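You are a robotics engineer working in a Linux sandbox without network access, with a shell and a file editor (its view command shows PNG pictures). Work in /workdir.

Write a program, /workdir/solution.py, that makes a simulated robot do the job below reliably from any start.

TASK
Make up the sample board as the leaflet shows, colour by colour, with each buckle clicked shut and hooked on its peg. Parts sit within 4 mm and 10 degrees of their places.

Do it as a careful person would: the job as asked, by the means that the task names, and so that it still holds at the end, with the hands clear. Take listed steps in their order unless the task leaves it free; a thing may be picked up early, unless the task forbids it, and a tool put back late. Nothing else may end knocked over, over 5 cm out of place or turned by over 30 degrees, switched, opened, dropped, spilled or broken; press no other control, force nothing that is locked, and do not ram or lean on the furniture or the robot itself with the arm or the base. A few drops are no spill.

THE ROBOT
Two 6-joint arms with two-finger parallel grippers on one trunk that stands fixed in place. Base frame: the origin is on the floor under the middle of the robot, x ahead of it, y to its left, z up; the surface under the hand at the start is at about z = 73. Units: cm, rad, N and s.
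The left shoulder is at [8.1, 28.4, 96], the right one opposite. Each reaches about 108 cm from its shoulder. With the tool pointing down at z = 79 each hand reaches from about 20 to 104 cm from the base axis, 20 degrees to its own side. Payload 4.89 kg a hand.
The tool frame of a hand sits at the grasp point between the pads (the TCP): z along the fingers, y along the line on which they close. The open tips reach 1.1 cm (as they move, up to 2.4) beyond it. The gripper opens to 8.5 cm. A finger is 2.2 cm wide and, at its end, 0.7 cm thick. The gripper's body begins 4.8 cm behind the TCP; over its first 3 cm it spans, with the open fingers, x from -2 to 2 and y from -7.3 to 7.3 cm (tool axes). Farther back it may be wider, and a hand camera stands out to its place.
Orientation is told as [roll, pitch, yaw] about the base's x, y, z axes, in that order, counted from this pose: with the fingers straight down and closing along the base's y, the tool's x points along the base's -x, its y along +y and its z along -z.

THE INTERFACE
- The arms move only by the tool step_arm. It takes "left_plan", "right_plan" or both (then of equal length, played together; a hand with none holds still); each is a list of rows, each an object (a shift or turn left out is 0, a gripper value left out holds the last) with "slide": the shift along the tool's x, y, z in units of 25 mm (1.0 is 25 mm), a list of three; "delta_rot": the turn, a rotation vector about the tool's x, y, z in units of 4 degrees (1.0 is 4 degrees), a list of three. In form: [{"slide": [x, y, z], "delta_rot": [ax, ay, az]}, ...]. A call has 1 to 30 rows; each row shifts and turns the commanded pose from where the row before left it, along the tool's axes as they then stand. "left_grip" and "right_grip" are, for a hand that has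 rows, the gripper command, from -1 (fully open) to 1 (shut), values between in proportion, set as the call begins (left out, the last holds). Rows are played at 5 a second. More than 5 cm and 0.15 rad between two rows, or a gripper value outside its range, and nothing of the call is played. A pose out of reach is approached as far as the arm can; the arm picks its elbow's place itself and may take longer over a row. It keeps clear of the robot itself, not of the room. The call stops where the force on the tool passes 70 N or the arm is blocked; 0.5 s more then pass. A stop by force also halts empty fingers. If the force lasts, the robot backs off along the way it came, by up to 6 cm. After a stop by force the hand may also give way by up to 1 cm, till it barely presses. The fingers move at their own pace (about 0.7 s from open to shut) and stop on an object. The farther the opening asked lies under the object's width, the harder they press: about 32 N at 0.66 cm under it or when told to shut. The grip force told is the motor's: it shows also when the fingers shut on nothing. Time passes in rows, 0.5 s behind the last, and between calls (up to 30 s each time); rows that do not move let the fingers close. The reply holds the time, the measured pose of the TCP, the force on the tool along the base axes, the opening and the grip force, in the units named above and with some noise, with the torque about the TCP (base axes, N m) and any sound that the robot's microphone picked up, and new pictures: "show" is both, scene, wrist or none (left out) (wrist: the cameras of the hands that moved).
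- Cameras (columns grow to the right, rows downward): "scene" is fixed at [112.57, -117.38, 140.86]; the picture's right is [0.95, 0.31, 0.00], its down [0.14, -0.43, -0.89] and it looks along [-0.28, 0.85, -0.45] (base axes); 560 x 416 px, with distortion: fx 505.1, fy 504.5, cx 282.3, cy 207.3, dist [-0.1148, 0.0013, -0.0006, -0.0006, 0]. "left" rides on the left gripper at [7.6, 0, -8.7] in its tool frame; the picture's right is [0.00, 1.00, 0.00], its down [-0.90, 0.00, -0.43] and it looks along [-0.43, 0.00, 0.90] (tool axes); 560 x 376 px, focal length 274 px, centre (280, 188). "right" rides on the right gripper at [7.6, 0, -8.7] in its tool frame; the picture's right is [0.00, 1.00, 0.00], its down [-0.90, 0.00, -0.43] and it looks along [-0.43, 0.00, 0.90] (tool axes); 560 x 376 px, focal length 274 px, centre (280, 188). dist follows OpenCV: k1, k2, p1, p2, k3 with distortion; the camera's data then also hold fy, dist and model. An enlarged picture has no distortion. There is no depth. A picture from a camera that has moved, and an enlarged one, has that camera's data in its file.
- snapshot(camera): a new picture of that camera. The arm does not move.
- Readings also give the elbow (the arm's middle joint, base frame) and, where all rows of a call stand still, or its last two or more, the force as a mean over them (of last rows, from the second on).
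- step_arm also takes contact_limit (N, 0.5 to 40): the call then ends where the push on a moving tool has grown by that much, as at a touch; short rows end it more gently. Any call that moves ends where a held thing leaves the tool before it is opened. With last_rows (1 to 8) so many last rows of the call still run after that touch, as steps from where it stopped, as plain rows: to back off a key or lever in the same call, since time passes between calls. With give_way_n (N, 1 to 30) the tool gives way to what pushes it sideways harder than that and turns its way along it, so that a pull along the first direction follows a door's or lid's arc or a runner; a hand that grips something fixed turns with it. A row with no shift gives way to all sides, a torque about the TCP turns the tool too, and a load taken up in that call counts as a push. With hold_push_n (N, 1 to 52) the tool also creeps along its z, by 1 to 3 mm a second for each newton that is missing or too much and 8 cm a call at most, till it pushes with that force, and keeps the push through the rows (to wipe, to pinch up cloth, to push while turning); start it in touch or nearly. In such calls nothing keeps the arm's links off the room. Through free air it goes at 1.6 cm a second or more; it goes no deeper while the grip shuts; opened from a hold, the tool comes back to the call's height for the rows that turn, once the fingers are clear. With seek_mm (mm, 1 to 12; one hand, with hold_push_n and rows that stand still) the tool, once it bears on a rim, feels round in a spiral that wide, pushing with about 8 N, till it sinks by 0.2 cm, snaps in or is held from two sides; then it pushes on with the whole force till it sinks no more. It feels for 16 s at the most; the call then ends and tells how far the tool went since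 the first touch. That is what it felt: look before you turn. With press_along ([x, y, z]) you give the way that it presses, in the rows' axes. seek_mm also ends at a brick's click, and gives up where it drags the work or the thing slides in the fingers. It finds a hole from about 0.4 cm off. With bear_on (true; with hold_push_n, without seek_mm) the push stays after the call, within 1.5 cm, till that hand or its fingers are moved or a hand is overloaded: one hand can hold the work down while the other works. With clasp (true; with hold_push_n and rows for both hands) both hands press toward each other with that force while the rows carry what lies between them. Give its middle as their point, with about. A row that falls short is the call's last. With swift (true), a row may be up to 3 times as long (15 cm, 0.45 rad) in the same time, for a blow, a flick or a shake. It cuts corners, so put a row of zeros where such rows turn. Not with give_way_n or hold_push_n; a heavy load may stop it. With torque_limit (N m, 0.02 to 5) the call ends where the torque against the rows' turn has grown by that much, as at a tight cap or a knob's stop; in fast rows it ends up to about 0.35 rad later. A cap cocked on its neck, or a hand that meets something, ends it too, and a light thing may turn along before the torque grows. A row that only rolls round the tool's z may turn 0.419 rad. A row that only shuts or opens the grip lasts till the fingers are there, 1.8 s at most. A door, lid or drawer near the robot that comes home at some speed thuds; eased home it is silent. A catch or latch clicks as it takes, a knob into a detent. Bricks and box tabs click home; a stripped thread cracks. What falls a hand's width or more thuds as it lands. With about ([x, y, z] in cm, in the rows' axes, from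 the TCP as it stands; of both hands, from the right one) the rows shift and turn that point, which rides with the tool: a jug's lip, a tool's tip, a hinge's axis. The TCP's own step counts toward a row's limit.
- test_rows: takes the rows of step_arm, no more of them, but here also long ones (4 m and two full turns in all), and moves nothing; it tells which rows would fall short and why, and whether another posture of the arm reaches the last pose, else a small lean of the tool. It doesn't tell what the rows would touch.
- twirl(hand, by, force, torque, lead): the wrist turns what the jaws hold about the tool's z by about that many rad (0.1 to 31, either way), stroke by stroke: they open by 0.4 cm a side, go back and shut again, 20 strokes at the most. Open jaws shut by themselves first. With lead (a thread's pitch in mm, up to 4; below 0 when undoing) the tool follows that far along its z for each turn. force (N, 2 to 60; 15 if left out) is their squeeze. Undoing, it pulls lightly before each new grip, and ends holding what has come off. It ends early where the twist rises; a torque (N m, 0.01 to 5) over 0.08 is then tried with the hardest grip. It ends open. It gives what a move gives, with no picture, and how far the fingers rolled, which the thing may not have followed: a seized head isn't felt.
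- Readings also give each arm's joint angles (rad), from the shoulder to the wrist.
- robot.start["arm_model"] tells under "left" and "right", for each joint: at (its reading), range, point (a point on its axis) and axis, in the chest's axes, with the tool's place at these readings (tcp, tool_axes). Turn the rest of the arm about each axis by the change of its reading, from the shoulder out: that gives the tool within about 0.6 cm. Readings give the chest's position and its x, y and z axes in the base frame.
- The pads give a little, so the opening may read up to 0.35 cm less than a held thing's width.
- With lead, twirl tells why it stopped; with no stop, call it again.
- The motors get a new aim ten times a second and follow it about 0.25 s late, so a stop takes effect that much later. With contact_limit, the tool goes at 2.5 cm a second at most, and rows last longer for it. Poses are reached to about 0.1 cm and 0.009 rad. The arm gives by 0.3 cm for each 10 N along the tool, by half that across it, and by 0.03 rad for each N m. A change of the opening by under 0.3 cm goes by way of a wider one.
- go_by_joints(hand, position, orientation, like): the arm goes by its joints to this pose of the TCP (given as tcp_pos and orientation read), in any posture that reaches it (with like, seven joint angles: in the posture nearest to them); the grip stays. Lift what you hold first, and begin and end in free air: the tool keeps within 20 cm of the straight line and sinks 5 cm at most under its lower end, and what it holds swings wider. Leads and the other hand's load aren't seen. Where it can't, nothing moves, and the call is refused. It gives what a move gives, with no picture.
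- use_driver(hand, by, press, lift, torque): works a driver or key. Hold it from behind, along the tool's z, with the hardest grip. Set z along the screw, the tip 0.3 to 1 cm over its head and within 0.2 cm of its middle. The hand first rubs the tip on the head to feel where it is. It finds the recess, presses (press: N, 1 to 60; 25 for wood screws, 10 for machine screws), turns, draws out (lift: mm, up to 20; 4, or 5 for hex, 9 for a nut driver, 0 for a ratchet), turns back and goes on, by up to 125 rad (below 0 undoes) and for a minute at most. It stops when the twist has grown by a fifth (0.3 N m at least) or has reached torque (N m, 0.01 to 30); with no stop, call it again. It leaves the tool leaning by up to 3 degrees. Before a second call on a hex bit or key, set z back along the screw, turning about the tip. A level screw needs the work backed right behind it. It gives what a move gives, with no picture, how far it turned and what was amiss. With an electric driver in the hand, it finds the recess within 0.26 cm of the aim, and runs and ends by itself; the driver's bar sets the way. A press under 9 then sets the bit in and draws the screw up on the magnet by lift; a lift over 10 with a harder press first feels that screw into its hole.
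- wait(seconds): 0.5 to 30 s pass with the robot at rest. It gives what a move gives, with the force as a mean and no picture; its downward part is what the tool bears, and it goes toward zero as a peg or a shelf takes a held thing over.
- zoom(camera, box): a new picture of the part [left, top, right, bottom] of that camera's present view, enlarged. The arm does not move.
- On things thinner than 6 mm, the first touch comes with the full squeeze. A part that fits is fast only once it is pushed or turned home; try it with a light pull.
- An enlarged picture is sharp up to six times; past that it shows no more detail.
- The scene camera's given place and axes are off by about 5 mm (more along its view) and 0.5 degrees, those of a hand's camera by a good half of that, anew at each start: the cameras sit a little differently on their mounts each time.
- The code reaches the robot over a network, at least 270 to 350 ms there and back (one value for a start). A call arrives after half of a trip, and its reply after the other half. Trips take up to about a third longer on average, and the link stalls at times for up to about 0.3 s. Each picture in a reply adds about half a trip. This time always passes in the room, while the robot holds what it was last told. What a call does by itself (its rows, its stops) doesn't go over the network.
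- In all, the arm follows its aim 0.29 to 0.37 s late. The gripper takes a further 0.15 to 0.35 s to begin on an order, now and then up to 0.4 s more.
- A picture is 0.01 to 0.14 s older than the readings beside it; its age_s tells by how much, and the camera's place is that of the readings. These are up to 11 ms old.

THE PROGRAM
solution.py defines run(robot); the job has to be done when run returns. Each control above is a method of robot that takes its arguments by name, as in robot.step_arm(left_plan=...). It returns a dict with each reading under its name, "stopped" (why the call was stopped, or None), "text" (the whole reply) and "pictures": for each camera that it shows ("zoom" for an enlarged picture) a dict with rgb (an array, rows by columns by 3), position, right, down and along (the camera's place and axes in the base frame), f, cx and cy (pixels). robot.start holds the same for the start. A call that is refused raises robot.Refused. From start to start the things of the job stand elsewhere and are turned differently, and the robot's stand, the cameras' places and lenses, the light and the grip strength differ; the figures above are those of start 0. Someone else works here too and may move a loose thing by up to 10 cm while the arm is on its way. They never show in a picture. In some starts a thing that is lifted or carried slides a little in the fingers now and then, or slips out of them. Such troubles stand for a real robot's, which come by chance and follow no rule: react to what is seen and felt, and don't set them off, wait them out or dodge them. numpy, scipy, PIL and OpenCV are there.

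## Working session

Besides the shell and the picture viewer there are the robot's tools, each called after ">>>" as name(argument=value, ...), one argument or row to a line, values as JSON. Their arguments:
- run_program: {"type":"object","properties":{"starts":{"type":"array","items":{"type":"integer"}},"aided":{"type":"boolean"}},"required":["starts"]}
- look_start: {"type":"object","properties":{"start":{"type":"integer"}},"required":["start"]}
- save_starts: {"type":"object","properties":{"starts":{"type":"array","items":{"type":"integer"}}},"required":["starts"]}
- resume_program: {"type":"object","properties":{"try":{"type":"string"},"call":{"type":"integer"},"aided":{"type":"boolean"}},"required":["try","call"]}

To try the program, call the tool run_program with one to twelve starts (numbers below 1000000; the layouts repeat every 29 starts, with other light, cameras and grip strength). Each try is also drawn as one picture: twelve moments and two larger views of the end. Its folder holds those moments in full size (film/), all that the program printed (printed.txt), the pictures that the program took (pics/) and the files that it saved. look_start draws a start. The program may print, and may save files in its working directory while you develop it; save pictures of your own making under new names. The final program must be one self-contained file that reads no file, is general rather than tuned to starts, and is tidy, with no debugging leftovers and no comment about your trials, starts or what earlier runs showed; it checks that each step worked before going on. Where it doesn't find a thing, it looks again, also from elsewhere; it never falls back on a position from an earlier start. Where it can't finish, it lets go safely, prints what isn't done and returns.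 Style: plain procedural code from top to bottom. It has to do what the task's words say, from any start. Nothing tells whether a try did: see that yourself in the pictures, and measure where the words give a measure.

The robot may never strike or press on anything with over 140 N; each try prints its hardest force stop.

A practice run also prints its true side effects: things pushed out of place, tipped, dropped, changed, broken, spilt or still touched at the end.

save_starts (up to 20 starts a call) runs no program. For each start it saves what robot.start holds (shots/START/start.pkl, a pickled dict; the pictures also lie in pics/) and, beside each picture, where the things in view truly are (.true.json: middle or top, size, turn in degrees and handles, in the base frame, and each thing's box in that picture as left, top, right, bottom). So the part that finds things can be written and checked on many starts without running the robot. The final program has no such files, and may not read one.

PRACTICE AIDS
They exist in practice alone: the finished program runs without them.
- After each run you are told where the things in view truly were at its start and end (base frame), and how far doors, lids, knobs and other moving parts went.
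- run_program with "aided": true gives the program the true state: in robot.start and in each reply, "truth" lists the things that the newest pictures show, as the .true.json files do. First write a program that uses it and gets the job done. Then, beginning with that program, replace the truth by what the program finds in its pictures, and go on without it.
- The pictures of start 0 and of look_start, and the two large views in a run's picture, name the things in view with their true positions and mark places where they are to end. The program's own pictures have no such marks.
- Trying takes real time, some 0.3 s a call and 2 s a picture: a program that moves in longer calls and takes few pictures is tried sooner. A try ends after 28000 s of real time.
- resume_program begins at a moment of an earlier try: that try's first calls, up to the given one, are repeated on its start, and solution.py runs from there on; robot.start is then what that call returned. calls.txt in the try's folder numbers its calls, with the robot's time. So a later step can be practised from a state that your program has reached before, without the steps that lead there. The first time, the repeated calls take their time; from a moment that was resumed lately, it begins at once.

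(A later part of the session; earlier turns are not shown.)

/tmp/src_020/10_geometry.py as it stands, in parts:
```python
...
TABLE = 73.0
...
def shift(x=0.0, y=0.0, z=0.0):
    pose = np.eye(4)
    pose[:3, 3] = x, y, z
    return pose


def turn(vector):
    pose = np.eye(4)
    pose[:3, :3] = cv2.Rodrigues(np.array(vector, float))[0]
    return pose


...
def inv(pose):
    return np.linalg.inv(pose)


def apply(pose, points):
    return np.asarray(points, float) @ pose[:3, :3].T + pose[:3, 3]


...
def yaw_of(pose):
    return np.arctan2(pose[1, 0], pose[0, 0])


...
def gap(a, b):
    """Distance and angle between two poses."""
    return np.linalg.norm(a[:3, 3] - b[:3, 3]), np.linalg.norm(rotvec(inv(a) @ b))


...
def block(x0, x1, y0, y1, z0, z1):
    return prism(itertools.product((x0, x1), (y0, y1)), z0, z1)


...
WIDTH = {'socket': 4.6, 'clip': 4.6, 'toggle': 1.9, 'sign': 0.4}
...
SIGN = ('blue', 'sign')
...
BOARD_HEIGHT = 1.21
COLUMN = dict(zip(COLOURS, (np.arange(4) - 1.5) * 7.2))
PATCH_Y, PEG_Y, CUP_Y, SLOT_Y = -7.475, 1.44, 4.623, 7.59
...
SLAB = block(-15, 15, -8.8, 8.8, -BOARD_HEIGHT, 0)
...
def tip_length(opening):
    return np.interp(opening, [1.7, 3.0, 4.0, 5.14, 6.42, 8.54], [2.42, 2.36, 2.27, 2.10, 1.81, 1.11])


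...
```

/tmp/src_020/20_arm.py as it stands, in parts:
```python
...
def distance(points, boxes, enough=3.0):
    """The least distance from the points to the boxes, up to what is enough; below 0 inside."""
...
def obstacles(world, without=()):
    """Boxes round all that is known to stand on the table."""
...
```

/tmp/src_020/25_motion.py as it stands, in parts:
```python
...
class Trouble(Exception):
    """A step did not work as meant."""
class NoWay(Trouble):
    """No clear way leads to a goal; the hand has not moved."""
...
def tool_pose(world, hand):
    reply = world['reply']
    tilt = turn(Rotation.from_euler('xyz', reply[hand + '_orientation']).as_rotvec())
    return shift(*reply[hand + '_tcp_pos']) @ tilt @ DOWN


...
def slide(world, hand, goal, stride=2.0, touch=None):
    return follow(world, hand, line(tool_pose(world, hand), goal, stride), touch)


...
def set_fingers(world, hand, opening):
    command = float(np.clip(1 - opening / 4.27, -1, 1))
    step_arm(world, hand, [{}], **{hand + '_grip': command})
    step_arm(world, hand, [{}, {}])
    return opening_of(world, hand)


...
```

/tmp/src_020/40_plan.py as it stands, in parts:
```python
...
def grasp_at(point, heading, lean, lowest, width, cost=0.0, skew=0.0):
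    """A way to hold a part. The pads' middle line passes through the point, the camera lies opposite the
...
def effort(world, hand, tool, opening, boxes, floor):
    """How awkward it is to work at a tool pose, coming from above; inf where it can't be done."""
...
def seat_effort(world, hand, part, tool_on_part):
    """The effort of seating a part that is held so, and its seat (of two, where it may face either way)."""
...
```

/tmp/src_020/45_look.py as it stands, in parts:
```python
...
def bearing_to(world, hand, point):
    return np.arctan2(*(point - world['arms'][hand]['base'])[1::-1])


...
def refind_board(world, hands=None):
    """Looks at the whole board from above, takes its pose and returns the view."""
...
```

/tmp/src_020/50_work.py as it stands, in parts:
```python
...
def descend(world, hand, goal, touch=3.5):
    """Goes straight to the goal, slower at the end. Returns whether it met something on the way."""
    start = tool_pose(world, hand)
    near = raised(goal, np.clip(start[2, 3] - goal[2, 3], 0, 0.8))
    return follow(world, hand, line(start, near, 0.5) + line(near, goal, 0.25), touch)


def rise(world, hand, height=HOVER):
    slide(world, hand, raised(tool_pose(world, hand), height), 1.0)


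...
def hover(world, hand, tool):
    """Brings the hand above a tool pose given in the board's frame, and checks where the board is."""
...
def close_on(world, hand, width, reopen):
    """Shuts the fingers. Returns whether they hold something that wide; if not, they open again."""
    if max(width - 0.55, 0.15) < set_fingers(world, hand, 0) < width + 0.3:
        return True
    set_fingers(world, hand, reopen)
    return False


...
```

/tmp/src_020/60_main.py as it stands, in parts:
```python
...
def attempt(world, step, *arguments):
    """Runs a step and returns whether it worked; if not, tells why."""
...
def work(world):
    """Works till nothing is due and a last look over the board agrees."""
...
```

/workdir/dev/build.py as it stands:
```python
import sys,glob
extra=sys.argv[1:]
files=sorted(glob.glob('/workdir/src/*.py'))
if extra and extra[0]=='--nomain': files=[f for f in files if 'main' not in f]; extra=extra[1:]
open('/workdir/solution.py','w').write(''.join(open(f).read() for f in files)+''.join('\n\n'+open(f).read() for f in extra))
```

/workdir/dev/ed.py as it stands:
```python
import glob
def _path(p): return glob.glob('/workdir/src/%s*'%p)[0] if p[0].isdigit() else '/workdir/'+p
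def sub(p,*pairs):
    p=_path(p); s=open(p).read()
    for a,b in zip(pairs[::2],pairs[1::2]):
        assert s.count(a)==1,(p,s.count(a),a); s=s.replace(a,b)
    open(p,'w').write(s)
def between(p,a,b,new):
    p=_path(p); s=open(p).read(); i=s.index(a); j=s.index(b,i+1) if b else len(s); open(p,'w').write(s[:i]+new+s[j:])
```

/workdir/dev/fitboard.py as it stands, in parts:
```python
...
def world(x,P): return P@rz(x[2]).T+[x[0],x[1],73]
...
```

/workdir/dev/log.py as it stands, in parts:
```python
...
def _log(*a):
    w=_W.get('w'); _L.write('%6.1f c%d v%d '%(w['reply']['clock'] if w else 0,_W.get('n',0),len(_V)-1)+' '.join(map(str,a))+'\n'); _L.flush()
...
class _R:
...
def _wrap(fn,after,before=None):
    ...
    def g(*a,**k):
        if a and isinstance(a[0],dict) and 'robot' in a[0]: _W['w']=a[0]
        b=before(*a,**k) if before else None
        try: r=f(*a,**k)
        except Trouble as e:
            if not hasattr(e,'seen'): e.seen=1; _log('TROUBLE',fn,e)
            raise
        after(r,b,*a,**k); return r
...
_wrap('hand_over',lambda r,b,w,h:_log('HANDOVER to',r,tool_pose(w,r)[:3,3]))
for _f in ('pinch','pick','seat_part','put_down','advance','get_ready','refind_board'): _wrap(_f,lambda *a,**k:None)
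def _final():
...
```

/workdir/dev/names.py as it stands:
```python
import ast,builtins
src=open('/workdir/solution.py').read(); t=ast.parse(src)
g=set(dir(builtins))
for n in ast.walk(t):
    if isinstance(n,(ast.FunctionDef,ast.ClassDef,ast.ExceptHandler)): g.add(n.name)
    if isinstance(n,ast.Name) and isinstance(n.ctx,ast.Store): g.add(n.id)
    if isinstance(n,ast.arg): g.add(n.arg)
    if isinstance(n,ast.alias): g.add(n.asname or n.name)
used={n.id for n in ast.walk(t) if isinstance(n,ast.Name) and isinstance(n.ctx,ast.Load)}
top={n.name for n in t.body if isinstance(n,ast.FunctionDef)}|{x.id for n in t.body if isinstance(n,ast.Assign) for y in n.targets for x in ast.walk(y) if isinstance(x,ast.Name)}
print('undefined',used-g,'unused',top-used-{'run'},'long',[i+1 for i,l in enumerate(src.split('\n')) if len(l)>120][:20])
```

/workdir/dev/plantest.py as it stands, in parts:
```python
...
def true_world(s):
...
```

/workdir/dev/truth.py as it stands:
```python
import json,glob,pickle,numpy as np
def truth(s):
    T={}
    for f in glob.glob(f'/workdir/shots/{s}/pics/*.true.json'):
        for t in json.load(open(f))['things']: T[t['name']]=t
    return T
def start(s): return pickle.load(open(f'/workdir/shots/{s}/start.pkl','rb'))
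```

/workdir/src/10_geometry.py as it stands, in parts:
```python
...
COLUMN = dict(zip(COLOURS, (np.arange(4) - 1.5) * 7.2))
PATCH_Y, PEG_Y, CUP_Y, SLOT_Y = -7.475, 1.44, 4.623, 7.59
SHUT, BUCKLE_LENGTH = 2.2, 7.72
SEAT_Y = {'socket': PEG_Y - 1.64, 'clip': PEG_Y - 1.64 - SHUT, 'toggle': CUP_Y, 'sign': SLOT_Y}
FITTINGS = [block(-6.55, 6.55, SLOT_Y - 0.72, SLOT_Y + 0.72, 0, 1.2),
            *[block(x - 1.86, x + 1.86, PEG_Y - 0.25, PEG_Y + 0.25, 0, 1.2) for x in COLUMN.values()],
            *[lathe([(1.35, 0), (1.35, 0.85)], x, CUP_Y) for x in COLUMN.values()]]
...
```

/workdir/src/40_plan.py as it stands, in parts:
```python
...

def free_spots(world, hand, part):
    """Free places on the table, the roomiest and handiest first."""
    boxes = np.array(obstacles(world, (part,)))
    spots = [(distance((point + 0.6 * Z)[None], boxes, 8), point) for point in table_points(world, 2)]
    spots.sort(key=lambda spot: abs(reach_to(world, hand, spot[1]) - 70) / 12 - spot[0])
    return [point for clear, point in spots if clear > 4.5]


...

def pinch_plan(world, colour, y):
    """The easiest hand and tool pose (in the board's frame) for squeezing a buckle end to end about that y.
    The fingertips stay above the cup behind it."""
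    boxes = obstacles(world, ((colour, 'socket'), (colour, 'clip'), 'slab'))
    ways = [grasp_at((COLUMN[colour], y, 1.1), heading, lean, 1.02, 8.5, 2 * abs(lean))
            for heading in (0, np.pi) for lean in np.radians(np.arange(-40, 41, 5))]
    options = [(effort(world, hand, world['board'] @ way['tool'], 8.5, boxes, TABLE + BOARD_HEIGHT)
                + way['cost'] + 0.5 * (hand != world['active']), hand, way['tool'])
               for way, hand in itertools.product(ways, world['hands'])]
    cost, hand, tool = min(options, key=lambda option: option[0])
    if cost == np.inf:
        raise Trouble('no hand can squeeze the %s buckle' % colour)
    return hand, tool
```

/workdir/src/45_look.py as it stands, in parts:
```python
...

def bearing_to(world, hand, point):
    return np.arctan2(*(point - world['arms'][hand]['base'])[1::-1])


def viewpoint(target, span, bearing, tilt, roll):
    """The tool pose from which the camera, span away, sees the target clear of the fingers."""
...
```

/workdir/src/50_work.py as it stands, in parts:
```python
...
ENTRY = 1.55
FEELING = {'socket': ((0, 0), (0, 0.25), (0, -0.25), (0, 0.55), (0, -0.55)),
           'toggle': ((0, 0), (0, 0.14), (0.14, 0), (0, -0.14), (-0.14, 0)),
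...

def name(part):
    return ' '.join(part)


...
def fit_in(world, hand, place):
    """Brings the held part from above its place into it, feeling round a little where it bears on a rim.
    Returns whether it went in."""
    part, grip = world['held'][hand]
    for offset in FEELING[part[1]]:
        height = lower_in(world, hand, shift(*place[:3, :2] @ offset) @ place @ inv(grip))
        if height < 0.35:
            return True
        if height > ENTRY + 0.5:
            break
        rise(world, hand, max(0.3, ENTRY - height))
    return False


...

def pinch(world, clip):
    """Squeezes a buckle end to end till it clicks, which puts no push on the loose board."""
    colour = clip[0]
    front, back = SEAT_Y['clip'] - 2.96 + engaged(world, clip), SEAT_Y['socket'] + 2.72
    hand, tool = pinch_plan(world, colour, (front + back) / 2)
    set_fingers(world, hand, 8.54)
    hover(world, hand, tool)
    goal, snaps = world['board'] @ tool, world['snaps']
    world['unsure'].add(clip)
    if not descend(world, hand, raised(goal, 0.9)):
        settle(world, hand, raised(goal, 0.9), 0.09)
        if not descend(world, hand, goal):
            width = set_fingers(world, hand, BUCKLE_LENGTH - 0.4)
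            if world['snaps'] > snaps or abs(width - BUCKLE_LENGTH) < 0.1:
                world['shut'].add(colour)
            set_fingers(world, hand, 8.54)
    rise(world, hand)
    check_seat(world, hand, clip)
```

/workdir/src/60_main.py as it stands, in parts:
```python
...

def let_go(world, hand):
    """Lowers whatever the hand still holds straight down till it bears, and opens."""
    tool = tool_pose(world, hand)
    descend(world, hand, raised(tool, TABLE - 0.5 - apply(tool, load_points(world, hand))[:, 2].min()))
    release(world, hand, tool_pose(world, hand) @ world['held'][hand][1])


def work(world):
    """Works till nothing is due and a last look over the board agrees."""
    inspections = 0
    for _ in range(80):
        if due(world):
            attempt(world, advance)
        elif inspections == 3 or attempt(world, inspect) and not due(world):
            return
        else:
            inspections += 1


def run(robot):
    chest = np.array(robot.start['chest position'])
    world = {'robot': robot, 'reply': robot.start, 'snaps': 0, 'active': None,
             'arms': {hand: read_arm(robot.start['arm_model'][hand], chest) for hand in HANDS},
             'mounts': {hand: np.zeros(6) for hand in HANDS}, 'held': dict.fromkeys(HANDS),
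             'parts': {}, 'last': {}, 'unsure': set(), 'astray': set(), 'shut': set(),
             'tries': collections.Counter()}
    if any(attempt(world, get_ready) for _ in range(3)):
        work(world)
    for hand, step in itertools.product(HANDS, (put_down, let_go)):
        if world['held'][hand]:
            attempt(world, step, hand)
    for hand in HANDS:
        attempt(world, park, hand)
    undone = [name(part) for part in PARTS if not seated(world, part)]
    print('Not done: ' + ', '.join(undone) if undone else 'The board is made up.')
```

```bash
cd /workdir && export OMP_NUM_THREADS=1 && python3 - <<'E'
import sys; sys.path.insert(0,'/workdir/dev')
from ed import *
between('40','@functools.lru_cache(None)\ndef grasps','@functools.lru_cache(None)\ndef fallen_grasps','''def bite(way, axis, faces):
    """The area (cm2) with which a pad surely bears on a buckle part's faces, given as spans along an axis."""
    pad = np.mgrid[-1.05:1.1:0.1, 0:1, -2.95:0:0.1].reshape(3, -1).T + Z * tip_length(way['width'])
    points, slip = apply(way['tool'], pad), 0.1 + way['spare'] / 2
    along = points[points[:, 2] < 1.3, axis] + [[-slip], [slip]]
    return 0.01 * sum(((low < along) & (along < high)).sum(1) for low, high in faces).min()


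def buckle_grasps(kind, seating):
    """Ways to hold a socket or clip by its sides and, just to move it, also end to end or with skew."""
    sides, ends = {'socket': ((4.6, np.arange(-2.3, 2.6, 0.6), ((-2.47, -1.61), (0.47, 2.47))),
                              (5.0, np.arange(-1.4, 1.5, 0.7), ((-2.1, 2.1),))),
                   'clip': ((4.6, (-1.7,), ((-2.96, -0.32),)), (6.0, (-0.7, 0, 0.7), ((-0.45, 0.45),)))}[kind]
    leans, skews = np.radians(np.arange(-55, 56, 5)), np.radians((0,) if seating else (0, -8, 8, -16, 16))
    for axis, (width, spots, faces) in ((1, sides), (0, ends))[:2 - seating]:
        for spot, heading, lean, skew, low in itertools.product(spots, (0, np.pi), leans, skews, (0.25, 0.7)[:2 - seating]):
            way = grasp_at(np.eye(3)[axis] * spot + 0.9 * Z, heading + axis * np.pi / 2, lean, low, width,
                           low - 0.25 + 0.3 * (axis == 0) + abs(spot) / 20, skew)
            area = bite(way, axis, faces)
            if area > 0.4:
                yield {**way, 'cost': way['cost'] + 0.6 * max(0, 1.6 - area)}


@functools.lru_cache(None)
def grasps(kind, seating):
    """Ways to hold a part, the best first: those that can seat it, or all that can move it."""
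    if kind == 'toggle':
        ways = [grasp_at((0, 0, 2.3), heading, lean, 1.5 - 0.6 * abs(np.sin(lean)), WIDTH[kind])
                for heading in np.radians(np.arange(0, 360, 15)) for lean in np.radians(np.arange(-40, 41, 10))]
    elif kind == 'sign':
        ways = [grasp_at((x, 0, 5), heading, lean, 3.3, WIDTH[kind], abs(x) / 8)
                for heading in (0, np.pi) for lean in np.radians(np.arange(-65, 66, 5)) for x in (0, -2, 2, -4, 4)]
    else:
        ways = buckle_grasps(kind, seating)
    return sorted(ways, key=lambda way: way['cost'])


''')
from lib import *
for k in ('socket','clip'):
    for s in (True,False):
        t=time.time(); g=grasps(k,s); print(k,s,len(g),'%.1fs'%(time.time()-t),[(x['tool'][:2,3].round(1).tolist(),round(x['cost'],2)) for x in g[:6]])
E
cp dev/plantest.py /tmp/pt.py; (python3 dev/plantest.py $(seq 0 14) > /tmp/d1.txt 2>&1 &  python3 dev/plantest.py $(seq 15 28) > /tmp/d2.txt 2>&1; wait); cat /tmp/d1.txt /tmp/d2.txt
```

```text
socket True 254 0.0s [([-0.0, 1.3], np.float64(0.07)), ([0.0, 1.3], np.float64(0.07)), ([-0.0, 1.9], np.float64(0.1)), ([0.0, 1.9], np.float64(0.1)), ([0.0, 1.4], np.float64(0.13)), ([-0.0, 1.2], np.float64(0.13))]
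socket False 2682 0.7s [([-0.0, 1.3], np.float64(0.07)), ([0.0, 1.3], np.float64(0.07)), ([-0.0, 1.9], np.float64(0.1)), ([0.0, 1.9], np.float64(0.1)), ([0.0, 1.4], np.float64(0.13)), ([-0.0, 1.2], np.float64(0.13))]
clip True 46 0.0s [([-0.0, -1.7], np.float64(0.08)), ([0.0, -1.7], np.float64(0.08)), ([0.0, -1.6], np.float64(0.15)), ([-0.0, -1.8], np.float64(0.15)), ([-0.0, -1.8], np.float64(0.15)), ([0.0, -1.6], np.float64(0.15))]
clip False 548 0.2s [([-0.0, -1.7], np.float64(0.08)), ([0.0, -1.7], np.float64(0.08)), ([0.0, -1.6], np.float64(0.15)), ([-0.0, -1.8], np.float64(0.15)), ([-0.0, -1.8], np.float64(0.15)), ([0.0, -1.6], np.float64(0.15))]
 0 yR0 kR10 rR30 gR35/1.6 | rR0 yR0 gR0 kR5 | rR10 yR10 gR10 kR20 | kL15 | 9s
 1 kR0 yR0 gR35 rR40 | gR0 kR0 rR0 yR0 | yR0 gR0 kR10 rR10 | kR0 | 7s
 2 yR0 kR0 gR10 rR30 | kR0 yR0 rR0 gR0 | rR0 yR0 gR0 kR0 | kR5 | 8s
 3 yL0 kL55 gL20 [rL35 w50] rL0 | rL0 gL0 yL5 kL20 | yL0 rL0 kL0 gL10 | kL0 | 7s
 4 kR0 yR5 gR40 rR50/1.6 | rR0 gR0 yR10 kR0 | rR0 yR0 kR10 gR20 | kR0 | 8s
 5 kR0 yR0 rR25 gR35 | kR0 gR0 rR0 yR0 | rR0 gR0 kR0 yR0 | kR0 | 6s
 6 yL0 kL15 gL30 [rL25 w50] rL0 | rL0 gL0 yL0 [kL10 w60] kL0 | rL0 kL0 yL0 gL0 | kL5 | 8s
 7 yR0 kR0 rR0 gR20 | rR0 kR0 gR0 yR20 | rR0 yR0 gR0 kR0 | kR0 | 7s
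 8 kR5 yR10 rR40/1.6 [gR45/2.3 w50] gR0 | rR0 gR0 kR0 yR10 | rR0 yR0 gR10 kR20 | kL20 | 8s
 9 yR0 kR15 rR50/1.6 gR55/2.2 | rR0 gR0 yR5 kR5 | rR0 gR10 kR20 yR40/2.5 | kR25 | 7s
10 kR0 yR0 [rR45/3.4 w46] rR15 [gR45/2.5 w50] gR0 | gR10 kR0 rR30 [yR35 w46] yR20 | kR0 gR0 rR10 yR20 | kL15 | 8s
11 yR5 kR10 gR40/2.0 [rR50/2.6 w50] rR0 | kR0 rR0 gR0 yR10 | yR10 gR10 kR20 rR30 | kL15 | 9s
12 yR0 kR0 gR40 [rR40/2.5 w50] rR0 | gR0 kR0 rR0 yR15 | yR0 rR0 gR0 kR10 | kR0 | 8s
13 yL20 kL30 gL10 [rL30 w50] rL0 | gL0 rL0 yL5 [kL15 w60] kL0 | rL0 yL0 gL0 kL0 | kL0 | 6s
14 yR0 kR15 gR35/1.6 rR45/1.8 | rR0 gR0 kR5 yR15 | rR0 yR10 gR10 kR20 | kL35 | 9s
15 kR0 yR15 rR35 gR35 | rR0 gR0 kR0 yR5 | kR0 rR0 yR0 gR0 | kR0 | 8s
16 kR0 yR0 rR10 gR15 | yR0 gR5 rR10 kR0 | rR0 gR0 kR0 yR10 | kR0 | 8s
17 kR0 yR5 gR50 rR35/1.5 | gR0 kR0 yR10 rL15 | kR0 gR10 yR20 rR20 | kR20 | 9s
18 yR0 kR10 gR55/2.7 [rR25 w50] rR0 | kR0 gR0 rR0 yR15 | rR0 yL0 gR10 kR20 | kL10 | 12s
19 gR5 rR5 kR30 yL35/2.0 | rL0 yR0 gR0 kR0 | kR0 yR10 gR10 rR10 | kL15 | 26s
20 yR5 kR10 rR40 gR40 | kR0 gR0 rR0 yR10 | rL0 yR10 gR10 kR20 | kL25 | 10s
21 yL0 kL15 [rL30 w50] rL0 [gL10 w50] gL0 | yL0 rL0 gL0 kL5 | gL0 kL0 rL10 yL10 | kL0 | 8s
22 kR5 yR5 gR35/1.8 rR40/1.9 | kR0 rR0 gR0 yR5 | yR0 rL0 gR10 kR20 | kL15 | 6s
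23 yR0 kR10 rR35 gR40 | rR0 gR0 kR0 yR15 | yR10 gR10 kR20 rR30/2.2 | kL35 | 6s
24 yL0 kR0 gR40 [rR35 w50] rR0 | gR0 rR0 yR0 kR0 | yR0 rR0 gR0 kR10 | kL5 | 11s
25 yR0 kR0 gR45/1.8 rR40/2.0 | kR0 rR0 yR0 gR0 | gR0 rR0 kR0 yR0 | kR0 | 7s
26 yR0 kR5 rR25 gR30 | yR0 gR0 kR0 rR0 | rR0 yR0 gR0 kR10 | kR10 | 9s
27 yR0 kR5 rR10 gR50/1.7 | kR0 gR0 rR0 yR20 | rR0 gR0 kR10 yR20 | kL20 | 7s
28 kR0 yR0 gR35/1.9 [rR50/1.7 w46] rR0 | rR0 gR0 kR0 yR5 | yR0 gR0 kR0 rR0 | kR10 | 7s
```

```bash
cd /workdir && export OMP_NUM_THREADS=1 && python3 - <<'E'
import sys; sys.path.insert(0,'/workdir/dev')
from ed import *
sub('10',"PATCH_Y, PEG_Y, CUP_Y, SLOT_Y = -7.475, 1.44, 4.623, 7.59\n","PATCH_Y, PEG_Y, CUP_Y, SLOT_Y = -7.475, 1.44, 4.623, 7.59\nPEG_WIDTH = 3.72\n",
 "block(x - 1.86, x + 1.86, PEG_Y - 0.25, PEG_Y + 0.25, 0, 1.2) for x in COLUMN.values()],","block(x - PEG_WIDTH / 2, x + PEG_WIDTH / 2, PEG_Y - 0.25, PEG_Y + 0.25, 0, 1.2)\n              for x in COLUMN.values()],")
between('40','def pinch_plan',None,'''def easiest(world, ways, boxes):
    """Of grasps given in the board's frame, the easiest with its hand."""
    options = [(effort(world, hand, world['board'] @ way['tool'], min(way['width'] + 1.5, 8.5), boxes,
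                       TABLE + BOARD_HEIGHT) + way['cost'] + 0.5 * (hand != world['active']), hand, way['tool'])
               for way, hand in itertools.product(ways, world['hands'])]
    cost, hand, tool = min(options, key=lambda option: option[0])
    if cost == np.inf:
        raise NoWay('no hand can get a grip there on the board')
    return hand, tool


def pinch_plan(world, colour, y):
    """The hand and tool pose for squeezing a buckle end to end about that y, with the tips above the cup behind it."""
    ways = [grasp_at((COLUMN[colour], y, 1.1), heading, lean, 1.02, 8.5, 2 * abs(lean))
            for heading in (0, np.pi) for lean in np.radians(np.arange(-40, 41, 5))]
    return easiest(world, ways, obstacles(world, ((colour, 'socket'), (colour, 'clip'), 'slab')))


def peg_plan(world):
    """The hand and tool pose for holding the empty board by a peg."""
    ways = [grasp_at((x, PEG_Y + y, 0.9), heading, lean, 0.25, PEG_WIDTH, abs(x) / 5 + abs(y))
            for x in COLUMN.values() for y in (0, -0.7, 0.7) for heading in (-np.pi / 2, np.pi / 2)
            for lean in np.radians(np.arange(-40, 41, 10))]
    firm = [way for way in ways if bite(way, 1, [(PEG_Y - 0.25, PEG_Y + 0.25)]) > 0.35]
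    return easiest(world, firm, obstacles(world, ('slab',)))


def slot_in_reach(world, move):
    """Whether the sign could be seated after that move of the board, even if the work pushes it a little away."""
    trial = {**world, 'board': shift(*move) @ shift(x=1) @ world['board']}
    return any(seat_effort(trial, hand, SIGN, way['tool'])[0] < np.inf
               for way, hand in itertools.product(grasps('sign', True), world['hands']))


def drawing_move(world):
    """A short move of the board, clear of the parts, that brings the slot into reach; None if none is called for."""
    if slot_in_reach(world, np.zeros(3)):
        return None
    rim = np.vstack([np.linspace(a, b, 30) for a, b in itertools.combinations(SLAB[::2] + 0.6 * Z, 2)])
    for length, hand, swing in itertools.product((2.5, 3.5, 1.5), world['hands'], (0, -0.5, 0.5)):
        move = turn(Z * (bearing_to(world, hand, world['board'][:3, 3]) + swing))[:3, 0] * -length
        clear = distance(apply(world['board'], rim) + move, obstacles({'parts': world['parts']}))
        if clear > 0.7 and slot_in_reach(world, move):
            return move
    return None
''')
sub('45','''def bearing_to(world, hand, point):
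    return np.arctan2(*(point - world['arms'][hand]['base'])[1::-1])


''','')
sub('40','''def free_spots(''','''def bearing_to(world, hand, point):
    return np.arctan2(*(point - world['arms'][hand]['base'])[1::-1])


def free_spots(''',
"""        for spot, heading, lean, skew, low in itertools.product(spots, (0, np.pi), leans, skews, (0.25, 0.7)[:2 - seating]):
""","""        for spot, heading, lean, skew, low in itertools.product(spots, (0, np.pi), leans, skews, lows):
""","""    leans, skews = np.radians(np.arange(-55, 56, 5)), np.radians((0,) if seating else (0, -8, 8, -16, 16))
    for axis, (width, spots, faces) in ((1, sides), (0, ends))[:2 - seating]:
""","""    leans = np.radians(np.arange(-55, 56, 5))
    skews, lows = ((0,), (0.25,)) if seating else (np.radians((0, -8, 8, -16, 16)), (0.25, 0.7))
    for axis, (width, spots, faces) in [(1, sides)] + [(0, ends)] * (not seating):
""")
between('50','FEELING = ','def name','''FEELING = {'socket': ((0, 0), (0, 0.2), (0, -0.2), (-0.18, 0), (0.18, 0), (-0.18, 0.2), (0.18, -0.2), (0.18, 0.2),
                      (-0.18, -0.2), (0, 0.45), (0, -0.45)),
           'toggle': [(0, 0)] + [(radius * np.cos(angle), radius * np.sin(angle))
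                                 for radius, first in ((0.17, 90), (0.3, 0))
                                 for angle in np.radians(first + np.array([0, 120, 240, 60, 180, 300]))],
           'sign': ((0, 0), (0.22, 0), (-0.22, 0), (0, 0.14), (0, -0.14), (0.45, 0), (-0.45, 0), (0.7, 0), (-0.7, 0))}
SUNK = {'socket': 0.6, 'toggle': 0.35, 'sign': 0.35}


''')
sub('50',"        if height < 0.35:\n","        if height < SUNK[part[1]]:\n",
"def pinch(world, clip):",'''def draw_board(world):
    """Where no hand could seat the sign, draws the empty board a little nearer by one of its pegs."""
    move = drawing_move(world)
    if move is None:
        return
    hand, tool = peg_plan(world)
    set_fingers(world, hand, PEG_WIDTH + 1.5)
    hover(world, hand, tool)
    holding = not descend(world, hand, world['board'] @ tool) and close_on(world, hand, PEG_WIDTH, PEG_WIDTH + 1.5)
    if holding:
        slide(world, hand, shift(*move) @ tool_pose(world, hand), 0.3, touch=20)
        set_fingers(world, hand, PEG_WIDTH + 1.5)
    rise(world, hand)
    refind_board(world, [hand])
    if not holding:
        raise Trouble('the fingers did not close on the peg')


def pinch(world, clip):''')
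sub('60',"""    inspections = 0
""","""    any(attempt(world, draw_board) for _ in range(3))
    inspections = 0
""")
from plantest import *
for s in range(29):
    w=true_world(s); t=time.time(); m=drawing_move(w)
    if m is not None or not slot_in_reach(w,np.zeros(3)): print(s,m,peg_plan(w),time.time()-t)
E
python3 dev/build.py; python3 dev/names.py
```

```text
19 [-2.081  1.386 -0.   ] ('right', array([[-0.   , -1.   ,  0.   ,  3.6  ],
       [-1.   ,  0.   ,  0.   ,  1.44 ],
       [-0.   ,  0.   , -1.   ,  2.545],
       [ 0.   ,  0.   ,  0.   ,  1.   ]])) 0.4822258949279785
undefined set() unused set() long []
```

```bash
cd /workdir && export OMP_NUM_THREADS=1 && python3 - <<'E'
import sys; sys.path.insert(0,'/workdir/dev')
from ed import *
sub('60',"""    any(attempt(world, draw_board) for _ in range(3))
""","","""    if any(attempt(world, get_ready) for _ in range(3)):
        work(world)
""","""    if persist(world, get_ready):
        persist(world, draw_board)
        work(world)
""","def let_go(",'''def persist(world, step):
    """Tries a step up to three times, and returns whether it worked."""
    return any(attempt(world, step) for _ in range(3))


def let_go(''')
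sub('dev/log.py',"for _f in (","_wrap('draw_board',lambda r,b,w:gap(b,w['board'])[0]>0 and _log('DRAWN',(w['board']-b)[:2,3],np.degrees(yaw_of(inv(b)@w['board'])).round(1)),lambda w:w['board'])\nfor _f in (")
E
(python3 dev/dry.py $(seq 0 14) > /tmp/d1.txt 2>&1 &  python3 dev/dry.py $(seq 15 28) > /tmp/d2.txt 2>&1; wait); cat /tmp/d1.txt /tmp/d2.txt | cut -c1-150 | grep -v "s The board is made up.$"; python3 dev/build.py; python3 dev/names.py; rm -rf /tmp/src_021; cp -r src /tmp/src_021;  python3 dev/build.py dev/log.py
```

```text
 3   8s down red socket; The board is made up.
 6   7s down red socket; down black clip; The board is made up.
 8   7s down green socket; The board is made up.
10   8s down red socket; down green socket; down yellow clip; The board is made up.
11   8s down red socket; The board is made up.
12  10s down red socket; The board is made up.
13   8s down red socket; down black clip; The board is made up.
18  12s down red socket; The board is made up.
19  23s pass@[69. -6. 88.]; The board is made up.
21   7s down red socket; down green socket; The board is made up.
24  12s down red socket; The board is made up.
28  10s down red socket; The board is made up.
undefined set() unused set() long []
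```

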